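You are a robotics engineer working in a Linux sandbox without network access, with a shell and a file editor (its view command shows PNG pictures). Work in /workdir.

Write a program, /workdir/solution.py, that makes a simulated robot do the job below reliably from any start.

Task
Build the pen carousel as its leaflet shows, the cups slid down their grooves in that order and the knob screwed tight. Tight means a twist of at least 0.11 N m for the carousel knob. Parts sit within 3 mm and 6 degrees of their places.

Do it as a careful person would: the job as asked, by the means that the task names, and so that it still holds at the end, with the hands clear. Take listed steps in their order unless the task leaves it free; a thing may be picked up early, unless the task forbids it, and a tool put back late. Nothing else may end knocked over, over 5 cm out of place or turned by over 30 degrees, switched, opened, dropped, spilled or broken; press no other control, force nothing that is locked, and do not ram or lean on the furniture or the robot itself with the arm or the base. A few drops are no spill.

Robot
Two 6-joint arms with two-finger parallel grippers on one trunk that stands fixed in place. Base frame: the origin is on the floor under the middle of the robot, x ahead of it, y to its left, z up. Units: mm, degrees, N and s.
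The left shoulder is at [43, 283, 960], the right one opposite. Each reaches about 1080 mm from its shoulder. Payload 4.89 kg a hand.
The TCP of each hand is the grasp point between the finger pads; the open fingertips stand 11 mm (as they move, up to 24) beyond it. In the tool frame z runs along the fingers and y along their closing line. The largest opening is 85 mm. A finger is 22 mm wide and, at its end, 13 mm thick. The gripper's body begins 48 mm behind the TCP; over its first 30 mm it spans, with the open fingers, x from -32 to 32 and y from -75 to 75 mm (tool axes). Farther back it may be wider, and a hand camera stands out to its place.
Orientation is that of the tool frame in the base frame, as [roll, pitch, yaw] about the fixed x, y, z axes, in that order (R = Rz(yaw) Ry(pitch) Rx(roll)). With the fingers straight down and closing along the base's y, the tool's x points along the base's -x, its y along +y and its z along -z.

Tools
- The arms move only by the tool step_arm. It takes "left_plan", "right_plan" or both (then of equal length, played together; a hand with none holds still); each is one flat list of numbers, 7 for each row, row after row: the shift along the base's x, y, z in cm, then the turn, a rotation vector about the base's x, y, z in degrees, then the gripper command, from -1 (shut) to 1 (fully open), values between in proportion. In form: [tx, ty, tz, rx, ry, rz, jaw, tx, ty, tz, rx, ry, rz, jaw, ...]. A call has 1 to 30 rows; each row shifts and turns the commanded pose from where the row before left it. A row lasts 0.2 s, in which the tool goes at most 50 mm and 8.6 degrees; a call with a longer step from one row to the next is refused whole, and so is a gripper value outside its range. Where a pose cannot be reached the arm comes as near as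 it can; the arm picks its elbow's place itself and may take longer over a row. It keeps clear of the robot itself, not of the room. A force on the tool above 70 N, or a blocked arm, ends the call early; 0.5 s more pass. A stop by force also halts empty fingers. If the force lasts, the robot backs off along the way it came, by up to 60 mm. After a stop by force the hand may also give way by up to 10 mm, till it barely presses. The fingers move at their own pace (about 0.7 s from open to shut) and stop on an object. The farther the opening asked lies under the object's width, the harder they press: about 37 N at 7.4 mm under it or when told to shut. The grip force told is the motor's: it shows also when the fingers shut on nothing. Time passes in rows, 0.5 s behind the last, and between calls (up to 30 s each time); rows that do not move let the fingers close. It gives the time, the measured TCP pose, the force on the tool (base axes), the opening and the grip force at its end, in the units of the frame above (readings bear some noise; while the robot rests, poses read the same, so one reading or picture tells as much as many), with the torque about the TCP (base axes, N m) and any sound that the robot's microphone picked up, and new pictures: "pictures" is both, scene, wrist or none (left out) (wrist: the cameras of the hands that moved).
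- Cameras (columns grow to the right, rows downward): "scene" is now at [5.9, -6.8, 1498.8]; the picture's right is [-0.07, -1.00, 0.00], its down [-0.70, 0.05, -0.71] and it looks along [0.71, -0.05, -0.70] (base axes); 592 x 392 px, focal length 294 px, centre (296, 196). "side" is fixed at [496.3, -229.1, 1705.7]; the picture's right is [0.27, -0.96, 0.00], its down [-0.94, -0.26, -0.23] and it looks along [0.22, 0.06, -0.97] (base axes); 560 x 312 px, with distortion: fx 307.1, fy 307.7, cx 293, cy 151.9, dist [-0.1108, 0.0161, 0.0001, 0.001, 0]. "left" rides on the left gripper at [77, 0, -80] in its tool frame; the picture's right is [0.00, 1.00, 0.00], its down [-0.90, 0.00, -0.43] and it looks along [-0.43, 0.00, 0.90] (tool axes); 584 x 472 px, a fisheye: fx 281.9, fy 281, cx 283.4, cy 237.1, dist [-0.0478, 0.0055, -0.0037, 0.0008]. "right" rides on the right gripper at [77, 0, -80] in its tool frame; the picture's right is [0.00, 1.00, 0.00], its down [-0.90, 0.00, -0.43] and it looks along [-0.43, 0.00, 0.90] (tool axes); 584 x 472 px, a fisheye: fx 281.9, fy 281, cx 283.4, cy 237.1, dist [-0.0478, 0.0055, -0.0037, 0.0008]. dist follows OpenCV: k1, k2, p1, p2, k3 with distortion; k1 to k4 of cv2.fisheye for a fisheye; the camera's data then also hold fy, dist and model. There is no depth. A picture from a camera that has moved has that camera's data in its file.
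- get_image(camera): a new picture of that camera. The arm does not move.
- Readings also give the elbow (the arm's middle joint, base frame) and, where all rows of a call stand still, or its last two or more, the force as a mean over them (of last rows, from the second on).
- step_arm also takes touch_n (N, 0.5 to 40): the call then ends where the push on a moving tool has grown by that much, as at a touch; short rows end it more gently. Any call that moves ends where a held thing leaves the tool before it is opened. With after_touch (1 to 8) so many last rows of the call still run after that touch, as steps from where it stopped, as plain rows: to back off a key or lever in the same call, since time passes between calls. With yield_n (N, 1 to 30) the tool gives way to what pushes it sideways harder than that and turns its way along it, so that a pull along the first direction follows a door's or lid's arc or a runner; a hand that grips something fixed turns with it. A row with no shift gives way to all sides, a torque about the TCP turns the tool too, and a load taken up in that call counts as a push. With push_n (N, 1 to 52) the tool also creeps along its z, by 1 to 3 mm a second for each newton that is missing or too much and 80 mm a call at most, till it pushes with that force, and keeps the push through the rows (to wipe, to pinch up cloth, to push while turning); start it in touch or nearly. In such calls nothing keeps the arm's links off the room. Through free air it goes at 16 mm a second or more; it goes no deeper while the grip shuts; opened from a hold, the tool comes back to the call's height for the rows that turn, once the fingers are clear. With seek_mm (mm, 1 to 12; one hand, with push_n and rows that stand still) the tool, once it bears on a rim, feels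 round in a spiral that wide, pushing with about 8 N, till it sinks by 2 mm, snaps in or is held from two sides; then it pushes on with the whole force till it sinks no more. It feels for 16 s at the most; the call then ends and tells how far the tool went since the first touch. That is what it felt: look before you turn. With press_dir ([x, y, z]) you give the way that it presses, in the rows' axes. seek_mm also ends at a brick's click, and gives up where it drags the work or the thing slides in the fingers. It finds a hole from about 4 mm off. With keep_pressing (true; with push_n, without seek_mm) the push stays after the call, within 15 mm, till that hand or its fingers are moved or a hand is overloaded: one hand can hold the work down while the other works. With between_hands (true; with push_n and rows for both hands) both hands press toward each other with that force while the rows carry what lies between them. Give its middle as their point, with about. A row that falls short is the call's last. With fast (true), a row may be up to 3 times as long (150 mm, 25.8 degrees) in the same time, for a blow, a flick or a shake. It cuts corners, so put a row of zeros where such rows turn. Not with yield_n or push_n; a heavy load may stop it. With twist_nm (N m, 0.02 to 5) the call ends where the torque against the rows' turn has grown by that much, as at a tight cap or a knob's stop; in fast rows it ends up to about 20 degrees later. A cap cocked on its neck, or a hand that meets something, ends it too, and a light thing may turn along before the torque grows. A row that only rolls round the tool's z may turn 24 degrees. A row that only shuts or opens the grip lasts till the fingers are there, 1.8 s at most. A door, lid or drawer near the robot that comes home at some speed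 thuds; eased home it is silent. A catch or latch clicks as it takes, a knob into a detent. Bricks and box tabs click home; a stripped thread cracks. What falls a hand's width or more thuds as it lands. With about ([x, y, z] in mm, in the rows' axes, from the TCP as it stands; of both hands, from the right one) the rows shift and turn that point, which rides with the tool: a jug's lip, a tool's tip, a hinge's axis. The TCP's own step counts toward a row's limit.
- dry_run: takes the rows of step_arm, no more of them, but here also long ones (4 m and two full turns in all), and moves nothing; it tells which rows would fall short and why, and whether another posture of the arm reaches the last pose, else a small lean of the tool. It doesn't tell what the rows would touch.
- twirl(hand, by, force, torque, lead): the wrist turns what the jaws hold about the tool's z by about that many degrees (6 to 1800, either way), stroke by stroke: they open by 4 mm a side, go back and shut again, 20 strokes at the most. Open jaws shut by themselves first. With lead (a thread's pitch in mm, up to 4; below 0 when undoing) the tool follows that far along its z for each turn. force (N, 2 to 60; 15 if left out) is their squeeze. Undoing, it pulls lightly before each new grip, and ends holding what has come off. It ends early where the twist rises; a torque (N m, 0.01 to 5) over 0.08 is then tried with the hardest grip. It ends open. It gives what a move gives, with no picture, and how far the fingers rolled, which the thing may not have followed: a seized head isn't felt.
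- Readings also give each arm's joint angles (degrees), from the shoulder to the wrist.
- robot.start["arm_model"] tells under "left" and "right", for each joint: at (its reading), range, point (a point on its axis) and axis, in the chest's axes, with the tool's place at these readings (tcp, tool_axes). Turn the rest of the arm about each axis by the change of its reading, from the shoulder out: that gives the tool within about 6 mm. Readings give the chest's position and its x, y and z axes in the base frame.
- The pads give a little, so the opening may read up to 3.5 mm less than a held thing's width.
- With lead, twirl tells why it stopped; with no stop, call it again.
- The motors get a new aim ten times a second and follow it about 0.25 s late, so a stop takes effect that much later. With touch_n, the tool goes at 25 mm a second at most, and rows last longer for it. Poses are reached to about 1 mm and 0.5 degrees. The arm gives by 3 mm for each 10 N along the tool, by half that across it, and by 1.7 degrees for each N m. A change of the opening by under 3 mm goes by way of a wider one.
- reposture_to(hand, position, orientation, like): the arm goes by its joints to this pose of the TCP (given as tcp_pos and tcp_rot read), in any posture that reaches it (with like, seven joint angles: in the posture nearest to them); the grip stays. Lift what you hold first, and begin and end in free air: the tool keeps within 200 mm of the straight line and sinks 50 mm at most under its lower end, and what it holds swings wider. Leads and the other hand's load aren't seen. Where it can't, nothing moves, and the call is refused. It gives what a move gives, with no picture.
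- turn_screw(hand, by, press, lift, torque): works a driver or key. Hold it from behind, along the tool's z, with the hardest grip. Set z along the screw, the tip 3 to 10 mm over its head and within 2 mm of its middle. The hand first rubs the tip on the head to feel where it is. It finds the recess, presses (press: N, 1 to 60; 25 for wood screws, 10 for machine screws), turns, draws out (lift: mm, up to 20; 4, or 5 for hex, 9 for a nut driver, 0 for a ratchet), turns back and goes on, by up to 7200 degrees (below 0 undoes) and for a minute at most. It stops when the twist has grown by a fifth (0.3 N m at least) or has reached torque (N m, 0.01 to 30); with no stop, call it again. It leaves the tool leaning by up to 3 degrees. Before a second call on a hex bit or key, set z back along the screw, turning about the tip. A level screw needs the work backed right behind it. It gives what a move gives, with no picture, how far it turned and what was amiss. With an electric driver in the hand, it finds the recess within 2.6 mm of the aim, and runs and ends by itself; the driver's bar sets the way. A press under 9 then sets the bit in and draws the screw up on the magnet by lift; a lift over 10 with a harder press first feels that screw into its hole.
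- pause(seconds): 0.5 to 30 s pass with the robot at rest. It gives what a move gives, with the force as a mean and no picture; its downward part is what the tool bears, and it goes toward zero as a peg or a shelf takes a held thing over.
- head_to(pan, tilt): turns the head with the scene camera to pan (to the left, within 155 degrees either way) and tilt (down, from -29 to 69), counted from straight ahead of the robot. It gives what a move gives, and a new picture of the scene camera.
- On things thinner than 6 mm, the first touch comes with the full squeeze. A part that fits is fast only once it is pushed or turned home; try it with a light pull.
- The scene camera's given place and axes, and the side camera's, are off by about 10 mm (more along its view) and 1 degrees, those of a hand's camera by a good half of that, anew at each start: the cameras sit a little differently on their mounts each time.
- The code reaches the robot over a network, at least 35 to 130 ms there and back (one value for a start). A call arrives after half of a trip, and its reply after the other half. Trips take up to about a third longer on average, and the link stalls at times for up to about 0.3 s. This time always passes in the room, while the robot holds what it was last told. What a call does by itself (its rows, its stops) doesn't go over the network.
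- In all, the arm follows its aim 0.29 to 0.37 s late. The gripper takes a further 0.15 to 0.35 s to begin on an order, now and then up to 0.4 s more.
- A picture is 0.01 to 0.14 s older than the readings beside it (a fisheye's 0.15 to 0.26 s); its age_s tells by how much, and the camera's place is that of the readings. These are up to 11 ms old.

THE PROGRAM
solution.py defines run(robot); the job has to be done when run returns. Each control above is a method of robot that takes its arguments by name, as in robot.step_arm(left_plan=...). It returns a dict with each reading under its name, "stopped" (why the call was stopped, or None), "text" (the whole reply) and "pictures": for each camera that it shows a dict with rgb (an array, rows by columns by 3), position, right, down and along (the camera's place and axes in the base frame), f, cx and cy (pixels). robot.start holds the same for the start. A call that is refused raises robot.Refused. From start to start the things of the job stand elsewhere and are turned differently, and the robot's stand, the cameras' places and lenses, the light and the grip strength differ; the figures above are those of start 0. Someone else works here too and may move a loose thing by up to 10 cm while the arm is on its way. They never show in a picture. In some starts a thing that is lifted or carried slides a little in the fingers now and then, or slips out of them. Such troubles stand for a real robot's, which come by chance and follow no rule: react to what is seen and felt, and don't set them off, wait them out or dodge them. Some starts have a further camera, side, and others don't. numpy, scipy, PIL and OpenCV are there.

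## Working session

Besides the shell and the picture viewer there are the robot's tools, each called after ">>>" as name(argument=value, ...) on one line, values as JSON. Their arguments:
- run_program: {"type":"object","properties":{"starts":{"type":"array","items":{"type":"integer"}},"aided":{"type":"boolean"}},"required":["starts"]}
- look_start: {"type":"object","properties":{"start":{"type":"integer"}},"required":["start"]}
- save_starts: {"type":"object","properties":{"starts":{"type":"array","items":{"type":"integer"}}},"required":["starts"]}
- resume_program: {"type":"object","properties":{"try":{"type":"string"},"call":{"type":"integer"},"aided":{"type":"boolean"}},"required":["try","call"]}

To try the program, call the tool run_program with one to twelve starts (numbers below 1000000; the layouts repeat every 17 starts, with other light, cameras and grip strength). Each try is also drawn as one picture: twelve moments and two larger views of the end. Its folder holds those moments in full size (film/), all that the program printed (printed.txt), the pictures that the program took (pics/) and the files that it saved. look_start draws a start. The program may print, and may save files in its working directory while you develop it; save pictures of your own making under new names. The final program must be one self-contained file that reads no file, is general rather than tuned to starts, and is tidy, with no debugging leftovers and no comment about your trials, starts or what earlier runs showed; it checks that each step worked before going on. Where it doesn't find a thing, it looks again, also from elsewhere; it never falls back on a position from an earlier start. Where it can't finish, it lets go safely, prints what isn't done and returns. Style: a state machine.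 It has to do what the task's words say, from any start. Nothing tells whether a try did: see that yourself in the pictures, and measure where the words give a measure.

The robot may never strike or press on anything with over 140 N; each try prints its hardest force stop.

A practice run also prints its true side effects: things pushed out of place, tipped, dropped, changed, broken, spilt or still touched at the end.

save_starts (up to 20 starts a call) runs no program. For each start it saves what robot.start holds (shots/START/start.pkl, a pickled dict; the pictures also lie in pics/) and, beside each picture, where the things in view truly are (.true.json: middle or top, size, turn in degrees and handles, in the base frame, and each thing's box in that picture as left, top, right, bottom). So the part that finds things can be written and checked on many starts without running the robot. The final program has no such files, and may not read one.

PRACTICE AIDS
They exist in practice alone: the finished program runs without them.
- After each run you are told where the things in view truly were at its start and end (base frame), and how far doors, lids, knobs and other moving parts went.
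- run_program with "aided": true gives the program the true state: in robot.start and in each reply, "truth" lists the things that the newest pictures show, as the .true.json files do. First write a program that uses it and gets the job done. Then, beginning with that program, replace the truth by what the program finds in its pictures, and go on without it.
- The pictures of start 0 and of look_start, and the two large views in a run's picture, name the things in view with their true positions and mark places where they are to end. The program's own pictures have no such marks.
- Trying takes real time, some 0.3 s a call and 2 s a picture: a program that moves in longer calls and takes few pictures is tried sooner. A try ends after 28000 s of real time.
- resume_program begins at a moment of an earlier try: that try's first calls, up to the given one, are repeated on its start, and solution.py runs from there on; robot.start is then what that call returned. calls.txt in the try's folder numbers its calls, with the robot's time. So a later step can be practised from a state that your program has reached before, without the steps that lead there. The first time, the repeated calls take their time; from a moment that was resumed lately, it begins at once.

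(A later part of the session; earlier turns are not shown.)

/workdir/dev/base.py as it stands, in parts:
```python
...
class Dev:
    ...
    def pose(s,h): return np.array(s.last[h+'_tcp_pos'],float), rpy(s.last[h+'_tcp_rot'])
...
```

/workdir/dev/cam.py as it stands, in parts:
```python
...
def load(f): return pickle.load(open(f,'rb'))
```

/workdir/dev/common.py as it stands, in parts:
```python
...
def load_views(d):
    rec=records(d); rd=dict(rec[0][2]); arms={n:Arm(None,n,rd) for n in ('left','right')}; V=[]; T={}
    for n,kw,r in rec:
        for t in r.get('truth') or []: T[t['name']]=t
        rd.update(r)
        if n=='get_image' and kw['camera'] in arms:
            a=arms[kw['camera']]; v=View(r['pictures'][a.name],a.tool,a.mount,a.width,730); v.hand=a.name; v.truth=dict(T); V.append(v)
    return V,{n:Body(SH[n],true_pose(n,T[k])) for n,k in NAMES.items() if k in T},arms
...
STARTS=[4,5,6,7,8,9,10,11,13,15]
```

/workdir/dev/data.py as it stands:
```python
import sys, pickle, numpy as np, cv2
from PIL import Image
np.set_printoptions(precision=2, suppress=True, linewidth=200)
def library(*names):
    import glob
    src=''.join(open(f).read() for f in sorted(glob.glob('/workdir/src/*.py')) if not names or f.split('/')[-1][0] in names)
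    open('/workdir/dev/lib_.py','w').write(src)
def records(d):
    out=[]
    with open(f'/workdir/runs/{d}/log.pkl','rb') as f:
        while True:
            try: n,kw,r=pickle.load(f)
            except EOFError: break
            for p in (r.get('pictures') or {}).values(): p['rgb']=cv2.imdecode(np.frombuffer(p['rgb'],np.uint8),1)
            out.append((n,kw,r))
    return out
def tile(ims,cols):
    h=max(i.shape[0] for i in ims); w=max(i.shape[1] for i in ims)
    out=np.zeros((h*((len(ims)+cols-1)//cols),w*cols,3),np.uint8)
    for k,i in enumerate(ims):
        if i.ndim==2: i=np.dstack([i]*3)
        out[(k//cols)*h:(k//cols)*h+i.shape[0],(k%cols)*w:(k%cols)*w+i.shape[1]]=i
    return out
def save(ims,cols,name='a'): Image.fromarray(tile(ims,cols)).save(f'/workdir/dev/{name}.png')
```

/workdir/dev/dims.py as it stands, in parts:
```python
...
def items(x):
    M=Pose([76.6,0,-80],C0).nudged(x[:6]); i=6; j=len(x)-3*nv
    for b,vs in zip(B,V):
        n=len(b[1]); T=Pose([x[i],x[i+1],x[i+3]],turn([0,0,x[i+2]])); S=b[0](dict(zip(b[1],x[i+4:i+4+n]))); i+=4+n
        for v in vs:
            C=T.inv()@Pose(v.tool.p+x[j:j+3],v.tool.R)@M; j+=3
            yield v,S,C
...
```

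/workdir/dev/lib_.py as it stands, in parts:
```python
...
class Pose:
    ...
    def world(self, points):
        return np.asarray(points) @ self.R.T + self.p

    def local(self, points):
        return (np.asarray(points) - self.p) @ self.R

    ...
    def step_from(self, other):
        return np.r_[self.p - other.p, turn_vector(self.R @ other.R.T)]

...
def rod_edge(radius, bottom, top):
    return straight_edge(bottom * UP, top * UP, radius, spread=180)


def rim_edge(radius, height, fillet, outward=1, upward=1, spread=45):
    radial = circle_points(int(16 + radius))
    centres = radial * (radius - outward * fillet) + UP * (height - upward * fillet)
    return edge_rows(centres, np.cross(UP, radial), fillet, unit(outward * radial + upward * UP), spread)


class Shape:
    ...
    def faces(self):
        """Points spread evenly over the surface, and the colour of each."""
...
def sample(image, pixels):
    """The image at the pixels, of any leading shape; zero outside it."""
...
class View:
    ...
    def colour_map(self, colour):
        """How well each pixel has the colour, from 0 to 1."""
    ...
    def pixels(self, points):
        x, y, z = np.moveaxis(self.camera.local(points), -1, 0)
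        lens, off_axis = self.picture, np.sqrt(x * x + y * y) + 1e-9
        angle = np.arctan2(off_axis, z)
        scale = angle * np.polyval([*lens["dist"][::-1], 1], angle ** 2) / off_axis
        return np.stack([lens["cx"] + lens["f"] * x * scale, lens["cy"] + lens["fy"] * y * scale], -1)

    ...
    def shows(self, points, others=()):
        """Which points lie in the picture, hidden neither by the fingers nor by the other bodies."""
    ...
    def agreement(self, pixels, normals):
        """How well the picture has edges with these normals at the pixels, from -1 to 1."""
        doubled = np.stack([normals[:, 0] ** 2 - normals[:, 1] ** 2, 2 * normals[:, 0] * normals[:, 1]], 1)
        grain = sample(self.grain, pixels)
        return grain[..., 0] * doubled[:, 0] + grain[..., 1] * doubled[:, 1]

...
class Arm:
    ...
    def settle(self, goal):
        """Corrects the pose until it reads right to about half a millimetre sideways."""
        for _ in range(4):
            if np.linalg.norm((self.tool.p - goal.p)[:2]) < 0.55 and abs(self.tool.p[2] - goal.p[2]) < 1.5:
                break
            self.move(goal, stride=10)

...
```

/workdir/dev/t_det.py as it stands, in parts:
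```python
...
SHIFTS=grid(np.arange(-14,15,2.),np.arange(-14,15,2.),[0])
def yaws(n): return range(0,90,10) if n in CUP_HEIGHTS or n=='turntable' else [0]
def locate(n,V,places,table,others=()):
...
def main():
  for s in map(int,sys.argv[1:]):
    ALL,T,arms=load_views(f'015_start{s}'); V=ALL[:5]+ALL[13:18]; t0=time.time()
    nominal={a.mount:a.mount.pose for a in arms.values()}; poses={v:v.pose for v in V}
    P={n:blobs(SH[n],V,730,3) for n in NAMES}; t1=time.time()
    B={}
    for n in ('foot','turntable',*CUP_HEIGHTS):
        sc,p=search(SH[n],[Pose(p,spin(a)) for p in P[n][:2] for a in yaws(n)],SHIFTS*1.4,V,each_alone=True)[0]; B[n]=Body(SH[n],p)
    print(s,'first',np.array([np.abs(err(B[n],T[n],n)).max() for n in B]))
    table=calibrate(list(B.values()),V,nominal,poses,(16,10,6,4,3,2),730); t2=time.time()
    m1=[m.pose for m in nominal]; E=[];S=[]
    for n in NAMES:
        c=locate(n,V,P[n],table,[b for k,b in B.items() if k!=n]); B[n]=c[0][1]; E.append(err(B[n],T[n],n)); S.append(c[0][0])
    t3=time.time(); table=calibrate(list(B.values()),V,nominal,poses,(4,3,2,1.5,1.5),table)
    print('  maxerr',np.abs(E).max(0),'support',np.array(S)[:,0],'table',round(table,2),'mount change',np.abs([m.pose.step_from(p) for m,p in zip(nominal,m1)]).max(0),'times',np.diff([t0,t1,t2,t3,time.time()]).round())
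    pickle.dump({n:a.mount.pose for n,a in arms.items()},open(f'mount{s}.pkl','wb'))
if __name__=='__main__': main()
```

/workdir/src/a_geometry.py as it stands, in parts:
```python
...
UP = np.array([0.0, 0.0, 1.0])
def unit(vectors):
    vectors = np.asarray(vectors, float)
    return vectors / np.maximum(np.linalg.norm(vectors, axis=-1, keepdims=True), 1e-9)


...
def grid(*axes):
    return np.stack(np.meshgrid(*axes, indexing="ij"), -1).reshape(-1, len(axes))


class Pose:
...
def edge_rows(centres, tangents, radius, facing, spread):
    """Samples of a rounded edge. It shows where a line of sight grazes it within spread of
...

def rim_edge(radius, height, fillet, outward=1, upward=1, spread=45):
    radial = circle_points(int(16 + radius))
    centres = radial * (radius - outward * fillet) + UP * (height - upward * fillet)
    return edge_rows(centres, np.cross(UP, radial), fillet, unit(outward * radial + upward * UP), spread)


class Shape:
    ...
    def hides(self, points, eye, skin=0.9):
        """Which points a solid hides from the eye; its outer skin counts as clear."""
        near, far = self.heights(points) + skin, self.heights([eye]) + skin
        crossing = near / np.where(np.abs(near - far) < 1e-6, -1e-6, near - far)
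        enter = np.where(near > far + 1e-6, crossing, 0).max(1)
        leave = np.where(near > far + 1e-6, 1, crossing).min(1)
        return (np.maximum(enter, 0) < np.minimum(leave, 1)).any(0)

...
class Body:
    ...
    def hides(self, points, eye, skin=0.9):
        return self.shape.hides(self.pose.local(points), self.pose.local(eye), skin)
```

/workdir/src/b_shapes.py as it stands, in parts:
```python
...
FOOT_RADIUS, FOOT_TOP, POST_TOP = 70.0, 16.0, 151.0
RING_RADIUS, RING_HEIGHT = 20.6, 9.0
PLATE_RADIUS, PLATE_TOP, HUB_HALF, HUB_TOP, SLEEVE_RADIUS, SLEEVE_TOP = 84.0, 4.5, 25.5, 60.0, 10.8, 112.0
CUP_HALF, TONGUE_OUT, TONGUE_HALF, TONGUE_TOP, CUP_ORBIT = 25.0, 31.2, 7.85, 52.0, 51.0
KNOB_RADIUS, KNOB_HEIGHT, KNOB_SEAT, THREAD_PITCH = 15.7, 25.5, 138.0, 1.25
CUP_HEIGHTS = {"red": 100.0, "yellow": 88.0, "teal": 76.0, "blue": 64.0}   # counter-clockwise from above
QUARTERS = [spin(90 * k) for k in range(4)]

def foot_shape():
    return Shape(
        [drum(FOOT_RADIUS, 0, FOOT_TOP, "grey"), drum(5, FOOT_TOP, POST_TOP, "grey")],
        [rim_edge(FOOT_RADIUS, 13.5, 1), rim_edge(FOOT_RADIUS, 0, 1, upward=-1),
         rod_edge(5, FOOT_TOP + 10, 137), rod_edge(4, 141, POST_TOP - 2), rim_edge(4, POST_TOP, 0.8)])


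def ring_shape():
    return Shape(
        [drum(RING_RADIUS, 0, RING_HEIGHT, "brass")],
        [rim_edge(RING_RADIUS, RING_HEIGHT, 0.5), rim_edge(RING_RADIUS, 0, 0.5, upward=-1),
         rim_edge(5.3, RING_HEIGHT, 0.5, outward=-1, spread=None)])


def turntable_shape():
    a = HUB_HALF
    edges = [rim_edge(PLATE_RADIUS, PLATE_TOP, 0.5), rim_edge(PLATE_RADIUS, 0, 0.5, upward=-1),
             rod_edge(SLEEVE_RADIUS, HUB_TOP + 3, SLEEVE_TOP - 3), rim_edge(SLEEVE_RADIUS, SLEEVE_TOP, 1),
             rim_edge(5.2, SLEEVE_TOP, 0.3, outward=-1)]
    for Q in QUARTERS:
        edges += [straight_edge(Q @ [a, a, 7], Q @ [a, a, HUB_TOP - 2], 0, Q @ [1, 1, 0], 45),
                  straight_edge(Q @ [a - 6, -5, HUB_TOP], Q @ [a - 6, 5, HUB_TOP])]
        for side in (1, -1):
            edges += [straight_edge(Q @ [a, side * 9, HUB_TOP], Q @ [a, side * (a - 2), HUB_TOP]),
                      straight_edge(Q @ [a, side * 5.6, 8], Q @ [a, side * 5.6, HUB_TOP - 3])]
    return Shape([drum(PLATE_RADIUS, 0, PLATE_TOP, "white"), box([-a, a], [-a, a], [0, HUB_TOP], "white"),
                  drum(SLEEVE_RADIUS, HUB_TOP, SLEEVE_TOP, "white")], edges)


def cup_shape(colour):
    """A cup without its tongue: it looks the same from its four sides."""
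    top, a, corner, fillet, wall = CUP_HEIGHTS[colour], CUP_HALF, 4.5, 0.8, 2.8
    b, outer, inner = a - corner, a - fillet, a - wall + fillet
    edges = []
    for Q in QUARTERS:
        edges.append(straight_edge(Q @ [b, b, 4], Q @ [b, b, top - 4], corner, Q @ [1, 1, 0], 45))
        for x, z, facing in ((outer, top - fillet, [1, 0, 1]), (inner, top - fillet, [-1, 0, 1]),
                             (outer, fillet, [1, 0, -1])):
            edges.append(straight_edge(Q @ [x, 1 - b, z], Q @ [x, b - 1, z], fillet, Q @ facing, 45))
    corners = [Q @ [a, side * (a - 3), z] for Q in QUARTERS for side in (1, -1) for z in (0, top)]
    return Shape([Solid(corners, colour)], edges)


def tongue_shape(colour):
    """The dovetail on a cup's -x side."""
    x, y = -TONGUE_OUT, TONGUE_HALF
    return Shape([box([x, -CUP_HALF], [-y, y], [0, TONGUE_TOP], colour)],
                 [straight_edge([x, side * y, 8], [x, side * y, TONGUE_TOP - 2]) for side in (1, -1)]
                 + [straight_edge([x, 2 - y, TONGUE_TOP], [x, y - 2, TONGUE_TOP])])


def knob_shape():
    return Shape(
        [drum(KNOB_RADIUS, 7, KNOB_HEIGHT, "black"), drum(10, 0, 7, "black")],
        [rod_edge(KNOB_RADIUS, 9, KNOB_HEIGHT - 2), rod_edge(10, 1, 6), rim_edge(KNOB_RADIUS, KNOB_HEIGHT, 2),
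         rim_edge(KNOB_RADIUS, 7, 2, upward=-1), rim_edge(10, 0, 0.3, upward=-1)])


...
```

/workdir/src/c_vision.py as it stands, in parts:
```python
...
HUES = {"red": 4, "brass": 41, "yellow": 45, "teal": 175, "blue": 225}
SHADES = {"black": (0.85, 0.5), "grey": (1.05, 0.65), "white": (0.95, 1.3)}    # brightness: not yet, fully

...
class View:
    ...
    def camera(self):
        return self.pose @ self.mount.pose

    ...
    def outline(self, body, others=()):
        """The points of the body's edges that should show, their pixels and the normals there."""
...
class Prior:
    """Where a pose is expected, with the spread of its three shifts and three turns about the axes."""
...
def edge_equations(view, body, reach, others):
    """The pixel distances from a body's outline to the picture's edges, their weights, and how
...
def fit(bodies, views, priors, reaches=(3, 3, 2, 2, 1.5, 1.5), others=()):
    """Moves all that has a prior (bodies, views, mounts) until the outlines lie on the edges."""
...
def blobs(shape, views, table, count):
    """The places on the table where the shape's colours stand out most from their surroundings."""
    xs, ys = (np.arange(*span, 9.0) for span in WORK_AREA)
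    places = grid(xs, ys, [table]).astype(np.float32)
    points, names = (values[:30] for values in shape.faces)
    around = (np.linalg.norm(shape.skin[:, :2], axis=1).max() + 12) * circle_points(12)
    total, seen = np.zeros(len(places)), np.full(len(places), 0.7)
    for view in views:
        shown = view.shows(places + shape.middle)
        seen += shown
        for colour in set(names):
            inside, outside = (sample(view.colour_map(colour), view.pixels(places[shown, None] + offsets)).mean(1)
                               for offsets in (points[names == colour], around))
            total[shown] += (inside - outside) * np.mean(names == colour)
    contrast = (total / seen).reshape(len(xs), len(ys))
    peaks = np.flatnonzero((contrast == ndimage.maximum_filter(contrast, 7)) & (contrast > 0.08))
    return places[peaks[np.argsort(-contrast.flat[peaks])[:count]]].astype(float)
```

View /workdir/dev/a.png

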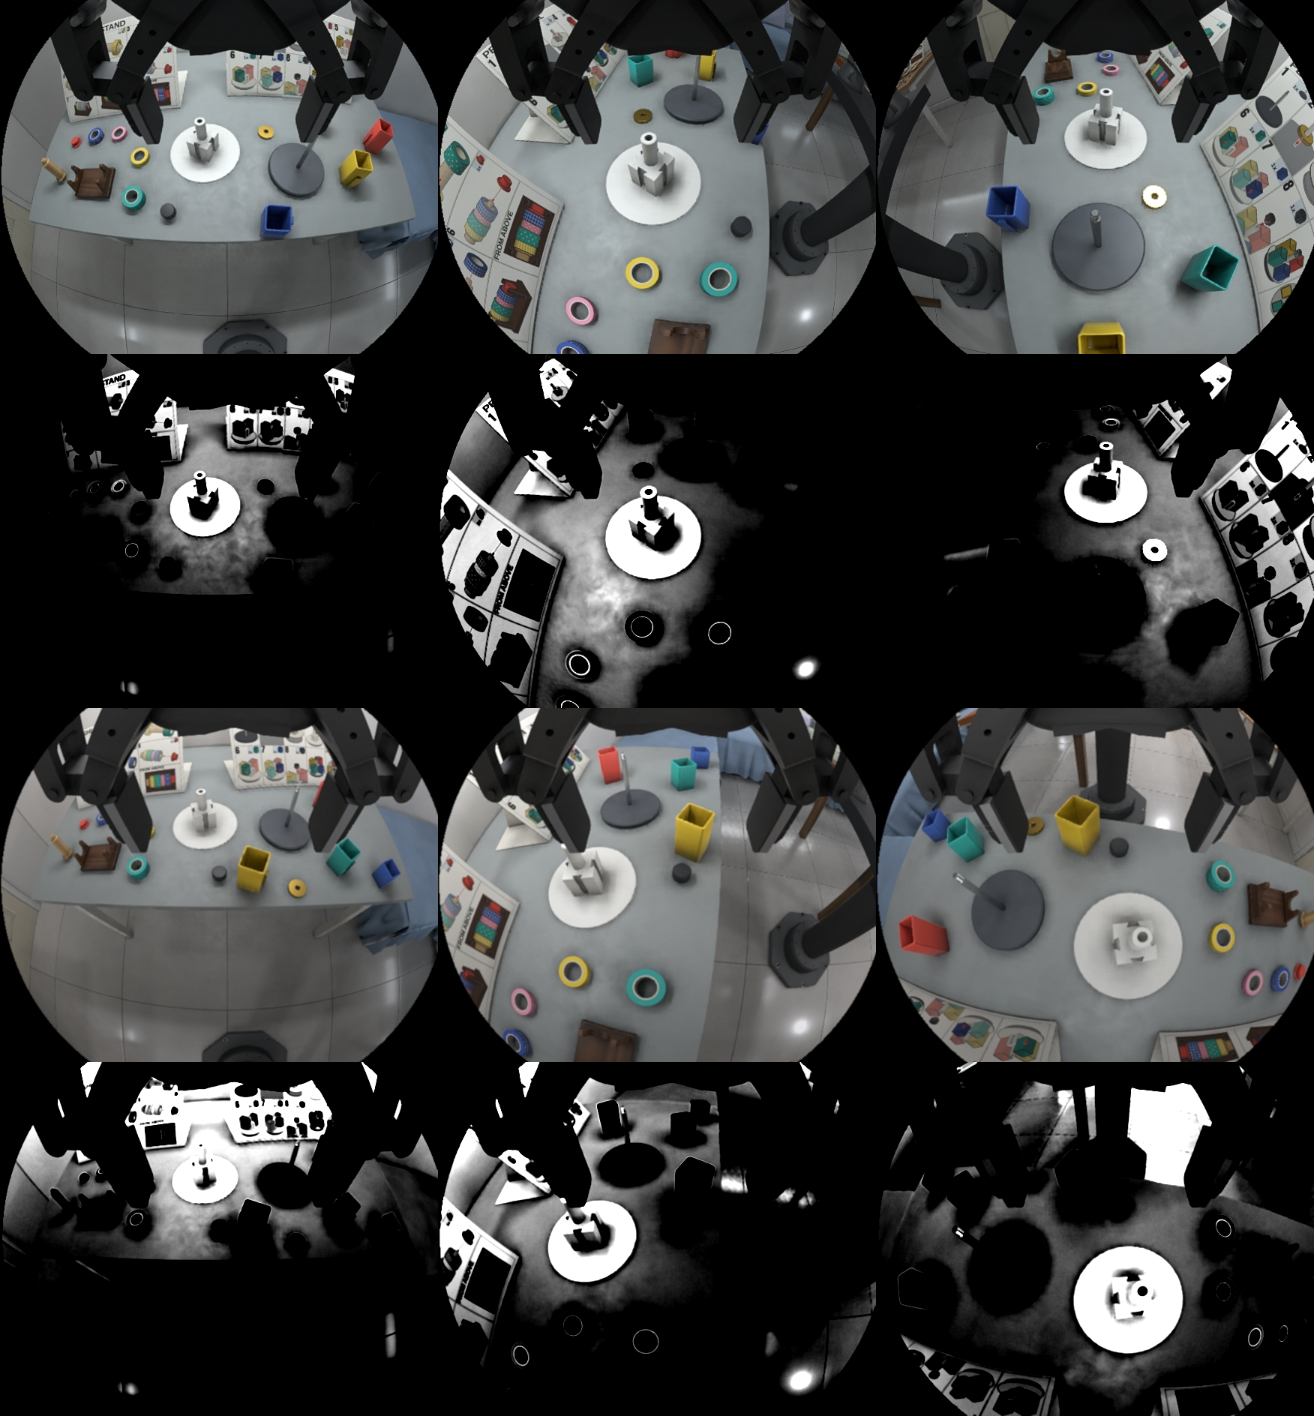

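```bash
cd /workdir && python - <<'E'
p='/workdir/src/c_vision.py'; s=open(p).read()
s=s.replace('''    points, names = (values[:30] for values in shape.faces)
''','''    outermost = np.argsort(-np.linalg.norm(shape.faces[0][:, :2], axis=1))[:60:2]
    points, names = shape.faces[0][outermost] * [0.85, 0.85, 1], shape.faces[1][outermost]
''').replace('"white": (0.95, 1.3)','"white": (0.95, 1.4)')
open(p,'w').write(s)
E
cat > dev/t_dims.py <<'E'
from common import *
from scipy.spatial import cKDTree
src=open('/workdir/src/b_shapes.py').read()
src=src.replace('13.5, 1), rim_edge(FOOT_RADIUS, 0, 1,','DISC, FF), rim_edge(FOOT_RADIUS, 0, FF,').replace('rim_edge(5.3,','rim_edge(HOLE,').replace('CUP_HEIGHTS[colour], CUP_HALF, 4.5, 0.8, 2.8','CUP_HEIGHTS[colour]+DH, CUP_HALF, CORNER, 0.8, WALL').replace('KNOB_HEIGHT, 2)','KNOB_HEIGHT, KF)').replace('rod_edge(5, FOOT','rod_edge(POST, FOOT').replace('KNOB_RADIUS, 7, 2,','KNOB_RADIUS, KB, KF,')
G=dict(lib_.__dict__); exec(src,G)
D={k:G[k] for k in 'FOOT_RADIUS POST_TOP RING_RADIUS RING_HEIGHT PLATE_RADIUS PLATE_TOP HUB_HALF HUB_TOP SLEEVE_RADIUS SLEEVE_TOP CUP_HALF KNOB_RADIUS KNOB_HEIGHT'.split()}
D.update(DISC=13.5,FF=1,HOLE=5.3,DH=0,CORNER=4.5,WALL=2.8,KF=2,POST=5,KB=7)
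def shapes(D):
    G.update(D); return {'foot':G['foot_shape'](),'ring':G['ring_shape'](),'turntable':G['turntable_shape'](),'knob':G['knob_shape'](),**{c:G['cup_shape'](c) for c in CUP_HEIGHTS}}
data=[]
for s in (4,5,8,9,10,11,13):
    V,B,arms=load_views(f'015_start{s}'); M=pickle.load(open(f'mount{s}.pkl','rb'))
    for n,a in arms.items(): a.mount.pose=M[n]
    pr={b:Prior(b.pose,(1,1,.03,.02,.02,2)) for b in B.values()}
    pr.update({v:Prior(v.pose,(.3,.3,.3,.04,.04,.04)) for v in V}); pr.update({a.mount:Prior(a.mount.pose,(6,6,9,.8,.8,.8)) for a in arms.values()})
    data.append((V,B,pr))
K=list(D)
for it in range(3):
    S=shapes(D); P=[shapes({**D,k:D[k]+.1}) for k in K]; N=np.eye(len(K))*4; g=np.zeros(len(K)); res={n:[] for n in S}
    for V,B,pr in data:
        for n,b in B.items(): b.shape=S[n]
        fit(list(B.values()),V,pr,(2,1.5))
        slots={t:slice(6*k,6*k+6) for k,t in enumerate(pr)}; m=6*len(pr); A=np.zeros((m+len(K),)*2); bb=np.zeros(m+len(K))
        for t,p in pr.items(): A[slots[t],slots[t]]+=p.weight; bb[slots[t]]+=p.weight@p.pose.step_from(t.pose)
        for v in V:
            for n,b in B.items():
                rest=[o for o in B.values() if o is not b]; X,px,nr=v.outline(b,rest)
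                if len(X)<20 or np.linalg.norm(b.middle-v.camera.p)>380: continue
                r,w,ch=edge_equations(v,b,1.5,rest); J=np.zeros((len(r),m+len(K))); res[n]+=list(r[w>.5])
                for t,c in ch.items(): J[:,slots[t]]=c
                sl=-ch[v][:,:3]
                for j,Sp in enumerate(P):
                    if Sp[n].edges.shape==S[n].edges.shape and np.allclose(Sp[n].edges,S[n].edges): continue
                    Y=b.pose.world(Sp[n].outline(b.pose.local(v.camera.p))[0]); d,i=cKDTree(Y).query(X); J[:,m+j]=((Y[i]-X)*sl).sum(1)/.1*(d<.25)
                A+=J.T@(w[:,None]*J); bb+=J.T@(w*r)
        C=np.linalg.solve(A[:m,:m],np.c_[A[:m,m:],bb[:m]]); N+=A[m:,m:]-A[m:,:m]@C[:,:-1]; g+=bb[m:]-A[m:,:m]@C[:,-1]
    st=np.linalg.solve(N,g); D={k:D[k]+1.3*x for k,x in zip(K,st)}
    print({k:round(float(x),2) for k,x in D.items()},{n:round(float(np.median(np.abs(r))),2) for n,r in res.items()})
print('view offsets',np.std([v.pose.step_from(pr[v].pose) for V,B,pr in data for v in V],0)*[1,1,1,10,10,10])
print('pos err',np.mean([b.pose.step_from(pr[b].pose) for V,B,pr in data for b in B.values()],0),np.std([b.pose.step_from(pr[b].pose) for V,B,pr in data for b in B.values()],0))
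for V,B,pr in data: print([t.pose.step_from(p.pose) for t,p in pr.items() if isinstance(t,Mount)])
E
cd dev; export OMP_NUM_THREADS=1 OPENBLAS_NUM_THREADS=1; python -c "import common"; (python t_det.py 15 6 7 > o1.txt &  python t_dims.py > o2.txt 2>&1; wait); cat o1.txt o2.txt | sed 's/array//g; s/  */ /g'
```

```text
15 first [8.4 5.6 9.17 6.4 5.12 7.87]
 maxerr [1.36 2.28 1.21 0.46] support [0.81 0.89 0.72 0.85 0.88 0.87 0.87 0.87] table 730.82 mount change [0.14 0.09 0.45 0.01 0.04 0.02] times [4. 7. 5. 3.]
6 first [2.2 5. 4.39 2. 1.72 1. ]
 maxerr [1.07 2.33 1.11 0.57] support [0.77 0.87 0.75 0.87 0.88 0.88 0.83 0.81] table 730.46 mount change [0.04 0.17 0.24 0.01 0.01 0.02] times [3. 7. 5. 2.]
7 first [5.4 8. 5.08 8.27 9.15 3.17]
 maxerr [1.33 2.24 0.89 0.51] support [0.86 0.86 0.75 0.82 0.85 0.88 0.84 0.87] table 729.82 mount change [0.19 0.17 0.54 0.02 0.05 0.01] times [3. 7. 5. 3.]
{'FOOT_RADIUS': 70.14, 'POST_TOP': 149.0, 'RING_RADIUS': 20.98, 'RING_HEIGHT': 7.9, 'PLATE_RADIUS': 83.24, 'PLATE_TOP': 4.6, 'HUB_HALF': 25.75, 'HUB_TOP': 58.69, 'SLEEVE_RADIUS': 10.61, 'SLEEVE_TOP': 111.5, 'CUP_HALF': 24.74, 'KNOB_RADIUS': 15.87, 'KNOB_HEIGHT': 23.43, 'DISC': 13.93, 'FF': 2.8, 'HOLE': 5.66, 'DH': -1.02, 'CORNER': 4.9, 'WALL': 2.82, 'KF': 2.98, 'POST': 4.81, 'KB': 5.07} {'foot': 0.25, 'ring': 0.33, 'turntable': 0.28, 'knob': 0.29, 'red': 0.27, 'yellow': 0.21, 'teal': 0.26, 'blue': 0.27}
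{'FOOT_RADIUS': 70.15, 'POST_TOP': 148.41, 'RING_RADIUS': 21.0, 'RING_HEIGHT': 7.66, 'PLATE_RADIUS': 83.23, 'PLATE_TOP': 4.15, 'HUB_HALF': 25.8, 'HUB_TOP': 58.17, 'SLEEVE_RADIUS': 10.59, 'SLEEVE_TOP': 110.98, 'CUP_HALF': 24.75, 'KNOB_RADIUS': 15.89, 'KNOB_HEIGHT': 23.45, 'DISC': 13.53, 'FF': 2.4, 'HOLE': 5.7, 'DH': -1.45, 'CORNER': 4.89, 'WALL': 2.91, 'KF': 3.61, 'POST': 4.83, 'KB': 4.0} {'foot': 0.14, 'ring': 0.23, 'turntable': 0.18, 'knob': 0.14, 'red': 0.22, 'yellow': 0.22, 'teal': 0.23, 'blue': 0.22}
{'FOOT_RADIUS': 70.13, 'POST_TOP': 148.25, 'RING_RADIUS': 21.0, 'RING_HEIGHT': 7.48, 'PLATE_RADIUS': 83.25, 'PLATE_TOP': 3.92, 'HUB_HALF': 25.81, 'HUB_TOP': 57.97, 'SLEEVE_RADIUS': 10.59, 'SLEEVE_TOP': 110.8, 'CUP_HALF': 24.77, 'KNOB_RADIUS': 15.9, 'KNOB_HEIGHT': 23.61, 'DISC': 13.18, 'FF': 2.11, 'HOLE': 5.7, 'DH': -1.56, 'CORNER': 4.95, 'WALL': 2.92, 'KF': 4.17, 'POST': 4.83, 'KB': 3.35} {'foot': 0.12, 'ring': 0.25, 'turntable': 0.18, 'knob': 0.13, 'red': 0.21, 'yellow': 0.21, 'teal': 0.22, 'blue': 0.21}
view offsets [0.17 0.15 0.19 0.23 0.19 0.28]
pos err [-0.01 -0.12 0. -0.01 0.01 0. ] [0.27 0.26 0.04 0.01 0.01 0.28]
[([-0.53, -0.49, 3.17, -0.02, -0.11, -0.06]), ([-1.04, -0.37, 3.22, -0.04, -0.11, -0.08])]
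[([-1.08, -0.14, 2.41, 0.03, 0.01, -0.03]), ([-1.26, 0. , 2.78, -0.01, -0.02, -0.02])]
[([-0.71, -0.23, 2.13, 0.01, -0.03, -0. ]), ([-1.19, 0.01, 2.25, -0.04, -0. , 0. ])]
[([-1.36, -0.09, 2.72, 0.05, 0.01, -0.03]), ([-1.67, 0.06, 2.68, -0.02, 0.04, -0.02])]
[([-1. , -0.33, 2.69, 0. , -0.03, -0.02]), ([-1.43, 0.12, 2.33, -0.01, 0.04, -0.01])]
[([-0.88, -0.36, 3.16, 0.01, -0.07, -0.06]), ([-1.14, 0.1 , 2.95, 0.01, -0.04, -0.02])]
[([-0.83, -0.54, 3.04, -0.04, -0.03, -0. ]), ([-1.1 , -0.35, 3.38, -0.08, -0.02, -0.05])]
```

```bash
cd /workdir/dev && python - <<'E'
s=open('t_dims.py').read()
s=s.replace("G=dict(lib_","src=src.replace('(outer, fillet, [1, 0, -1])','(outer, fillet+CB, [1, 0, -1])').replace('rim_edge(FOOT_RADIUS, 0, FF,','rim_edge(FOOT_RADIUS, FB, FF,').replace('rim_edge(RING_RADIUS, 0,','rim_edge(RING_RADIUS, RB,').replace('rim_edge(PLATE_RADIUS, 0,','rim_edge(PLATE_RADIUS, PB,').replace('KNOB_RADIUS, KB, KF,','KNOB_RADIUS, KB, 2,')\nG=dict(lib_")
s=s.replace("FOOT_RADIUS POST_TOP RING_RADIUS","FOOT_RADIUS RING_RADIUS").replace(" SLEEVE_TOP CUP"," CUP").replace("DH=0,","CB=0,FB=0,RB=0,PB=0,").replace("data=[]","G['DH']=0; data=[]").replace("range(3):","range(4):")
open('t_dims.py','w').write(s)
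E
export OMP_NUM_THREADS=2 OPENBLAS_NUM_THREADS=2; python t_dims.py 2>&1 | sed 's/array//g; s/  */ /g' | tail -11
```

```text
{'FOOT_RADIUS': 70.07, 'RING_RADIUS': 20.91, 'RING_HEIGHT': 8.78, 'PLATE_RADIUS': 83.64, 'PLATE_TOP': 4.71, 'HUB_HALF': 25.82, 'HUB_TOP': 59.47, 'SLEEVE_RADIUS': 10.65, 'CUP_HALF': 24.82, 'KNOB_RADIUS': 15.89, 'KNOB_HEIGHT': 25.07, 'DISC': 13.17, 'FF': -0.04, 'HOLE': 5.71, 'CB': 1.47, 'FB': 2.96, 'RB': -0.04, 'PB': 3.99, 'CORNER': 5.1, 'WALL': 2.92, 'KF': 4.18, 'POST': 4.83, 'KB': 6.42} {'foot': 0.12, 'ring': 0.19, 'turntable': 0.14, 'knob': 0.13, 'red': 0.2, 'yellow': 0.19, 'teal': 0.2, 'blue': 0.2}
{'FOOT_RADIUS': 70.05, 'RING_RADIUS': 20.83, 'RING_HEIGHT': 8.78, 'PLATE_RADIUS': 83.64, 'PLATE_TOP': 4.71, 'HUB_HALF': 25.81, 'HUB_TOP': 59.48, 'SLEEVE_RADIUS': 10.65, 'CUP_HALF': 24.82, 'KNOB_RADIUS': 15.89, 'KNOB_HEIGHT': 25.18, 'DISC': 12.94, 'FF': -0.38, 'HOLE': 5.71, 'CB': 1.46, 'FB': 3.16, 'RB': -0.06, 'PB': 4.02, 'CORNER': 5.11, 'WALL': 2.92, 'KF': 4.32, 'POST': 4.83, 'KB': 6.42} {'foot': 0.12, 'ring': 0.19, 'turntable': 0.14, 'knob': 0.13, 'red': 0.2, 'yellow': 0.19, 'teal': 0.2, 'blue': 0.2}
view offsets [0.15 0.13 0.2 0.25 0.17 0.26]
pos err [-0.02 -0.08 -0. -0.01 0.01 -0.01] [0.26 0.26 0.03 0.01 0.01 0.24]
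[([-0.8 , -0.53, 1.82, -0.01, -0.07, -0.07]), ([-1.29, -0.3 , 1.86, -0.04, -0.08, -0.07])]
[([-1.18, -0.17, 1.19, 0.02, 0.01, -0.03]), ([-1.39, 0.09, 1.48, 0.01, -0.01, -0.03])]
[([-0.81, -0.23, 0.87, 0.01, -0.02, -0.01]), ([-1.31, 0.06, 0.95, -0.02, 0. , -0.01])]
[([-1.55, -0.13, 1.64, 0.04, 0.01, -0.03]), ([-1.85, 0.16, 1.51, 0. , 0.04, -0.04])]
[([-1.1 , -0.34, 1.45, -0. , -0.03, -0.02]), ([-1.47, 0.13, 1.13, -0.01, 0.02, -0.02])]
[([-1.16, -0.4 , 2.06, 0.02, -0.05, -0.06]), ([-1.39, 0.17, 1.77, 0.02, -0.01, -0.03])]
[([-0.98, -0.53, 1.56, -0.03, -0. , -0.02]), ([-1.18, -0.32, 1.97, -0.07, -0.01, -0.06])]
```

```bash
cd /workdir/dev && python - <<'E'
from data import *
def crop(f,x,y,w,h,s):
    im=pickle.load(open(f,'rb'))['pic']['rgb'][::-1,::-1]; im=im[y:y+h,x:x+w].astype(float); im=(im/np.percentile(im,98)).clip(0,1)**.7*255
    return cv2.resize(im.astype(np.uint8),None,fx=s,fy=s,interpolation=cv2.INTER_CUBIC)
R='/workdir/runs/'
ims=[crop(R+'004_start0/f0.pkl',200,120,200,200,2.5),crop(R+'004_start0/f1.pkl',190,120,200,200,2.5),crop(R+'005_start0/f4.pkl',190,120,200,200,2.5),
 crop(R+'009_start0/r_held.pkl',235,110,125,125,4),crop(R+'011_start0/k_above.pkl',235,120,125,125,4),crop(R+'005_start0/k2.pkl',250,180,100,100,5)]
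save(ims,3)
E
```

```text
(no output)
```

View /workdir/dev/a.png

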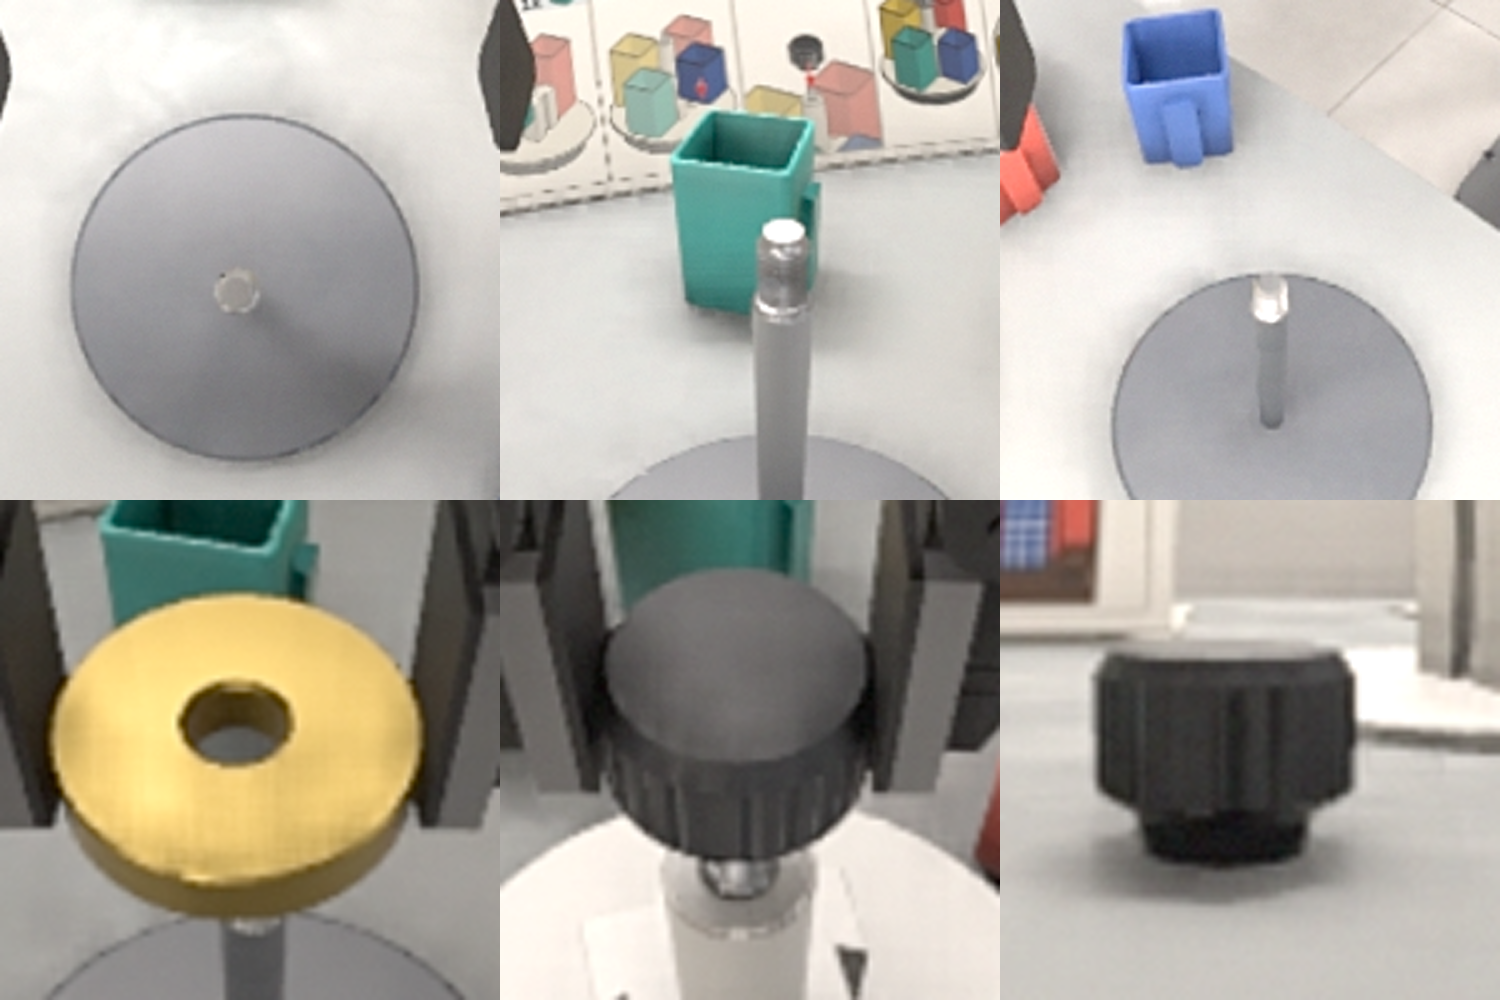

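```bash
cd /workdir && python - <<'E'
p='/workdir/src/b_shapes.py'; s=open(p).read()
s=s.replace('20.6, 9.0','20.8, 9.0').replace('84.0, 4.5, 25.5, 60.0, 10.8, 112.0','83.6, 4.7, 25.8, 59.6, 10.7, 112.0').replace('25.0, 31.2, 7.85','24.85, 31.2, 7.85').replace('15.7, 25.5, 138.0','15.9, 25.5, 138.0')
s=s.replace('''[rim_edge(FOOT_RADIUS, 13.5, 1), rim_edge(FOOT_RADIUS, 0, 1, upward=-1),
         rod_edge(5, FOOT_TOP + 10, 137), rod_edge(4, 141, POST_TOP - 2), rim_edge(4, POST_TOP, 0.8)])''','''[rim_edge(FOOT_RADIUS, 13.2, 0), rim_edge(FOOT_RADIUS, 3, 0, upward=-1),
         rod_edge(4.85, FOOT_TOP + 10, 137), rod_edge(4, 141, POST_TOP - 2), rim_edge(4, POST_TOP, 0.8)])''')
s=s.replace('''[rim_edge(RING_RADIUS, RING_HEIGHT, 0.5), rim_edge(RING_RADIUS, 0, 0.5, upward=-1),
         rim_edge(5.3, RING_HEIGHT, 0.5, outward=-1, spread=None)])''','''[rim_edge(RING_RADIUS, RING_HEIGHT, 0.5, spread=None), rim_edge(RING_RADIUS, 0, 0.5, upward=-1),
         rim_edge(5.7, RING_HEIGHT, 0.5, outward=-1, spread=None)])''')
s=s.replace('''rim_edge(PLATE_RADIUS, PLATE_TOP, 0.5), rim_edge(PLATE_RADIUS, 0, 0.5, upward=-1),''','''rim_edge(PLATE_RADIUS, PLATE_TOP, 0.5, spread=None),''')
s=s.replace('CUP_HALF, 4.5, 0.8, 2.8','CUP_HALF, 5.0, 0.8, 2.9').replace('(outer, fillet, [1, 0, -1])','(outer, 2.2, [1, 0, -1])')
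s=s.replace('''        [rod_edge(KNOB_RADIUS, 9, KNOB_HEIGHT - 2), rod_edge(10, 1, 6), rim_edge(KNOB_RADIUS, KNOB_HEIGHT, 2),
         rim_edge(KNOB_RADIUS, 7, 2, upward=-1), rim_edge(10, 0, 0.3, upward=-1)])''','''        [rod_edge(KNOB_RADIUS, 9, KNOB_HEIGHT - 3), rod_edge(10, 1, 6), rim_edge(14, KNOB_HEIGHT, 0, spread=None),
         rim_edge(KNOB_RADIUS, 6.4, 2, upward=-1), rim_edge(10, 0, 0.3, upward=-1)])''')
s=s.replace('''def rim_edge(radius, height, fillet, outward=1, upward=1, spread=45):''','''XX''')
open(p,'w').write(s)
p='/workdir/src/a_geometry.py'; s=open(p).read()
s=s.replace('''    centres = radial * (radius - outward * fillet) + UP * (height - upward * fillet)
    return edge_rows(centres, np.cross(UP, radial), fillet, unit(outward * radial + upward * UP), spread)''','''    centres = radial * (radius - outward * fillet) + UP * (height - upward * fillet)
    return edge_rows(centres, np.cross(UP, radial), fillet, unit(outward * radial + upward * UP), spread)''')
open(p,'w').write(s)
p='/workdir/src/b_shapes.py'; s=open(p).read()
s=s.replace('RING_HEIGHT, 0.5, spread=None)','RING_HEIGHT, 0, spread=None)').replace('RING_HEIGHT, 0.5, outward=-1, spread=None)','RING_HEIGHT, 0, spread=None)').replace('PLATE_TOP, 0.5, spread=None)','PLATE_TOP, 0, spread=None)')
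s=s.replace('rim_edge(RING_RADIUS, RING_HEIGHT, 0, spread','rim_edge(20.6, RING_HEIGHT, 0, spread')
open(p,'w').write(s)
s=open('dev/t_dims.py').read()
a=s.index("src=src.replace"); b=s.index("def shapes")
s=s[:a]+'''D={}
for k,old,new,val in (('DISC','FOOT_RADIUS, 13.2','FOOT_RADIUS, DISC',13.2),('FB','FOOT_RADIUS, 3,','FOOT_RADIUS, FB,',3),('RT','rim_edge(20.6,','rim_edge(RT,',20.6),('HOLE','rim_edge(5.7','rim_edge(HOLE',5.7),('KT','rim_edge(14,','rim_edge(KT,',14),('KB','6.4, 2','KB, 2',6.4),('CB','outer, 2.2','outer, CB',2.2),('GR','side * 5.6','side * GR',5.6),('GD','a - 6','a - GD',6),('BORE','rim_edge(5.2','rim_edge(BORE',5.2)):
    assert old in src,old; src=src.replace(old,new); D[k]=val
G=dict(lib_.__dict__); G.update(D); exec(src,G)
D.update({k:G[k] for k in 'FOOT_RADIUS RING_RADIUS RING_HEIGHT PLATE_RADIUS PLATE_TOP HUB_HALF HUB_TOP SLEEVE_RADIUS CUP_HALF KNOB_RADIUS KNOB_HEIGHT'.split()})
'''+s[b:].replace('range(4):','range(3):')
open('dev/t_dims.py','w').write(s)
E
cat > dev/t_tongue.py <<'E'
from common import *
out=[]
for s in STARTS:
    V,B,arms=load_views(f'015_start{s}'); M=pickle.load(open(f'mount{s}.pkl','rb'))
    for n,a in arms.items(): a.mount.pose=M[n]
    SV=V[:5]+V[13:18]
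    for c in CUP_HEIGHTS:
        b=B[c]; rest=[o for o in B.values() if o is not b]; fit([b],SV,{b:Prior(b.pose,(3,3,1,.1,.1,3))},others=rest); T=tongue_shape(c); row=[]
        for Q in QUARTERS:
            t=Body(T,b.pose@Pose(R=Q)); e=[];col=[]
            for v in SV:
                X,px,nr=v.outline(t,[b,*rest]); k=np.linalg.norm(X-v.camera.p,axis=1)<520
                e+=list(v.agreement(px,nr)[k]-np.max([v.agreement(px+d*nr,nr)[k] for d in (0,)],0)*0)
                P=t.pose.world(grid([-29.5],np.linspace(-6,6,4),np.linspace(8,49,12))); k=v.shows(P,[b,*rest]); P=P[k]
                far=P+unit(P-v.camera.p)*150; free=~np.array([Body(b.shape,b.pose).shape.hides(b.pose.local(f[None]),b.pose.local(p),-1.5)[0] for f,p in zip(far,P)],bool)
                col+=list(sample(v.colour_map(c),v.pixels(P[free])))
            row.append((np.mean(e) if e else np.nan,len(e),np.mean(col) if col else np.nan,len(col)))
        print(s,c,' | '.join('%.2f/%d %.2f/%d'%r for r in row))
E
cd dev; export OMP_NUM_THREADS=1 OPENBLAS_NUM_THREADS=1; python -c "import common"; (python t_tongue.py > o1.txt 2>&1 &  python t_dims.py > o2.txt 2>&1; wait); cat o1.txt; tail -10 o2.txt | head -4 | sed 's/array//g; s/  */ /g'
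```

```text
4 red 0.82/111 0.92/78 | 0.27/75 0.09/36 | 0.22/217 0.00/12 | -0.18/183 0.00/62
4 yellow 0.68/203 0.89/24 | 0.09/108 0.37/36 | 0.03/74 0.00/48 | -0.04/128 0.00/90
4 teal 0.69/44 0.83/26 | 0.62/37 0.01/64 | -0.19/125 0.00/96 | 0.10/125 0.00/64
4 blue 0.58/224 0.76/56 | 0.23/110 0.00/109 | 0.46/86 0.00/48 | -0.13/192 0.02/120
5 red 0.95/26 1.00/48 | -0.07/84 0.07/32 | -0.03/152 0.46/68 | -0.09/111 0.00/113
5 yellow 0.75/113 0.99/86 | 0.43/57 0.21/59 | 0.04/111 0.00/96 | -0.01/200 0.98/8
5 teal 0.66/128 0.69/68 | -0.00/217 nan/0 | 0.13/137 0.00/36 | 0.38/74 0.00/52
5 blue 0.80/150 0.73/84 | -0.10/220 0.00/156 | 0.05/178 0.15/8 | -0.15/109 0.00/144
6 red 0.91/48 1.00/48 | 0.19/105 0.00/66 | -0.22/134 0.01/48 | 0.16/111 0.14/103
6 yellow 0.70/148 0.99/150 | -0.08/168 0.31/12 | 0.03/187 0.10/64 | 0.18/185 0.00/132
6 teal 0.69/95 0.78/52 | 0.08/198 0.06/48 | -0.22/143 0.00/52 | 0.61/51 0.22/12
6 blue 0.67/191 0.52/42 | -0.19/209 0.01/92 | -0.06/118 0.00/74 | -0.01/87 0.00/100
7 red 0.66/118 0.87/96 | -0.07/127 0.00/96 | -0.39/44 0.02/15 | 0.64/37 0.28/56
7 yellow 0.73/190 1.00/52 | -0.11/131 0.09/108 | 0.28/158 0.16/76 | 0.02/207 0.00/96
7 teal 0.26/50 0.00/16 | 0.10/87 0.16/76 | 0.17/155 0.00/4 | 0.03/163 0.11/88
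7 blue 0.59/132 0.95/16 | 0.08/96 0.07/12 | 0.56/111 0.00/72 | 0.22/162 0.00/45
8 red 0.40/112 nan/0 | 0.10/111 0.33/16 | 0.51/74 0.00/49 | 0.01/147 0.00/104
8 yellow 0.73/209 0.85/20 | 0.27/146 0.02/64 | 0.04/86 nan/0 | -0.12/186 0.00/80
8 teal 0.76/37 0.84/99 | 0.88/21 nan/0 | -0.61/37 nan/0 | 0.17/74 0.00/48
8 blue 0.68/161 1.00/24 | -0.30/100 0.12/66 | -0.19/36 0.03/48 | 0.18/63 0.08/61
9 red 0.63/192 0.89/80 | 0.13/225 0.00/20 | 0.11/90 0.08/48 | 0.20/74 0.00/8
9 yellow 0.78/102 0.93/80 | 0.66/60 0.30/48 | 0.05/74 0.10/72 | -0.13/125 0.00/48
9 teal 0.74/197 0.76/117 | -0.10/127 0.03/30 | 0.30/84 0.02/12 | -0.01/111 0.00/60
9 blue 0.79/141 0.69/128 | 0.15/101 0.03/56 | 0.19/190 0.13/121 | -0.10/246 0.00/90
10 red 0.62/162 1.00/48 | 0.12/123 0.01/48 | 0.57/53 0.00/47 | 0.00/93 0.12/61
10 yellow 0.73/163 0.99/12 | -0.05/206 0.00/114 | 0.03/104 0.00/35 | 0.25/80 0.07/48
10 teal 0.84/129 0.67/68 | 0.21/135 0.00/96 | 0.11/194 0.00/60 | -0.11/172 0.00/52
10 blue 0.70/82 0.45/8 | 0.08/146 0.00/96 | -0.21/148 0.00/13 | 0.28/83 0.03/76
11 red 0.73/155 0.44/70 | -0.09/302 0.06/108 | 0.34/215 0.17/108 | -0.14/111 0.00/96
11 yellow 0.76/82 1.00/48 | 0.53/74 0.00/100 | 0.12/151 0.00/12 | -0.09/165 0.05/8
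11 teal 0.63/118 0.08/52 | -0.05/144 nan/0 | 0.08/110 0.05/52 | 0.37/69 0.00/92
11 blue 0.69/83 0.76/4 | -0.06/158 0.01/141 | -0.05/177 0.00/14 | 0.15/123 0.05/119
13 red 0.70/104 0.53/21 | 0.60/75 0.21/44 | 0.27/176 0.00/53 | -0.14/222 0.00/88
13 yellow 0.55/37 1.00/48 | -0.04/68 0.19/60 | -0.41/105 nan/0 | 0.37/103 0.20/83
13 teal 0.59/72 0.83/4 | 0.09/60 0.14/40 | 0.42/37 0.00/48 | 0.28/32 0.00/96
13 blue 0.60/40 0.64/11 | 0.56/45 0.00/8 | -0.01/126 0.00/72 | 0.11/140 0.00/16
15 red 0.90/56 0.92/56 | 0.71/54 0.00/4 | -0.10/120 nan/0 | -0.27/88 0.00/28
15 yellow 0.64/212 0.93/132 | -0.05/134 0.24/62 | 0.19/125 0.30/12 | 0.10/195 0.02/16
15 teal 0.66/182 0.79/84 | 0.07/74 0.00/4 | 0.30/144 0.00/28 | 0.06/250 0.00/20
15 blue 0.70/60 0.79/29 | 0.09/90 0.11/38 | -0.04/172 0.00/47 | 0.20/129 0.00/96
{'DISC': 13.21, 'FB': 2.97, 'RT': 20.76, 'HOLE': 5.68, 'KT': 14.17, 'KB': 6.46, 'CB': 2.23, 'GR': 5.62, 'GD': 5.82, 'BORE': 4.97, 'FOOT_RADIUS': 70.07, 'RING_RADIUS': 20.91, 'RING_HEIGHT': 8.57, 'PLATE_RADIUS': 83.62, 'PLATE_TOP': 4.47, 'HUB_HALF': 25.79, 'HUB_TOP': 59.59, 'SLEEVE_RADIUS': 10.67, 'CUP_HALF': 24.79, 'KNOB_RADIUS': 15.87, 'KNOB_HEIGHT': 25.13} {'foot': 0.12, 'ring': 0.2, 'turntable': 0.14, 'knob': 0.17, 'red': 0.2, 'yellow': 0.19, 'teal': 0.2, 'blue': 0.2}
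view offsets [0.15 0.13 0.2 0.25 0.18 0.26]
pos err [-0.02 -0.07 -0. -0. 0.01 -0.01] [0.26 0.26 0.03 0.01 0.01 0.25]
[([-0.83, -0.53, 1.74, -0.02, -0.06, -0.07]), ([-1.24, -0.3 , 1.83, -0.04, -0.08, -0.06])]
```

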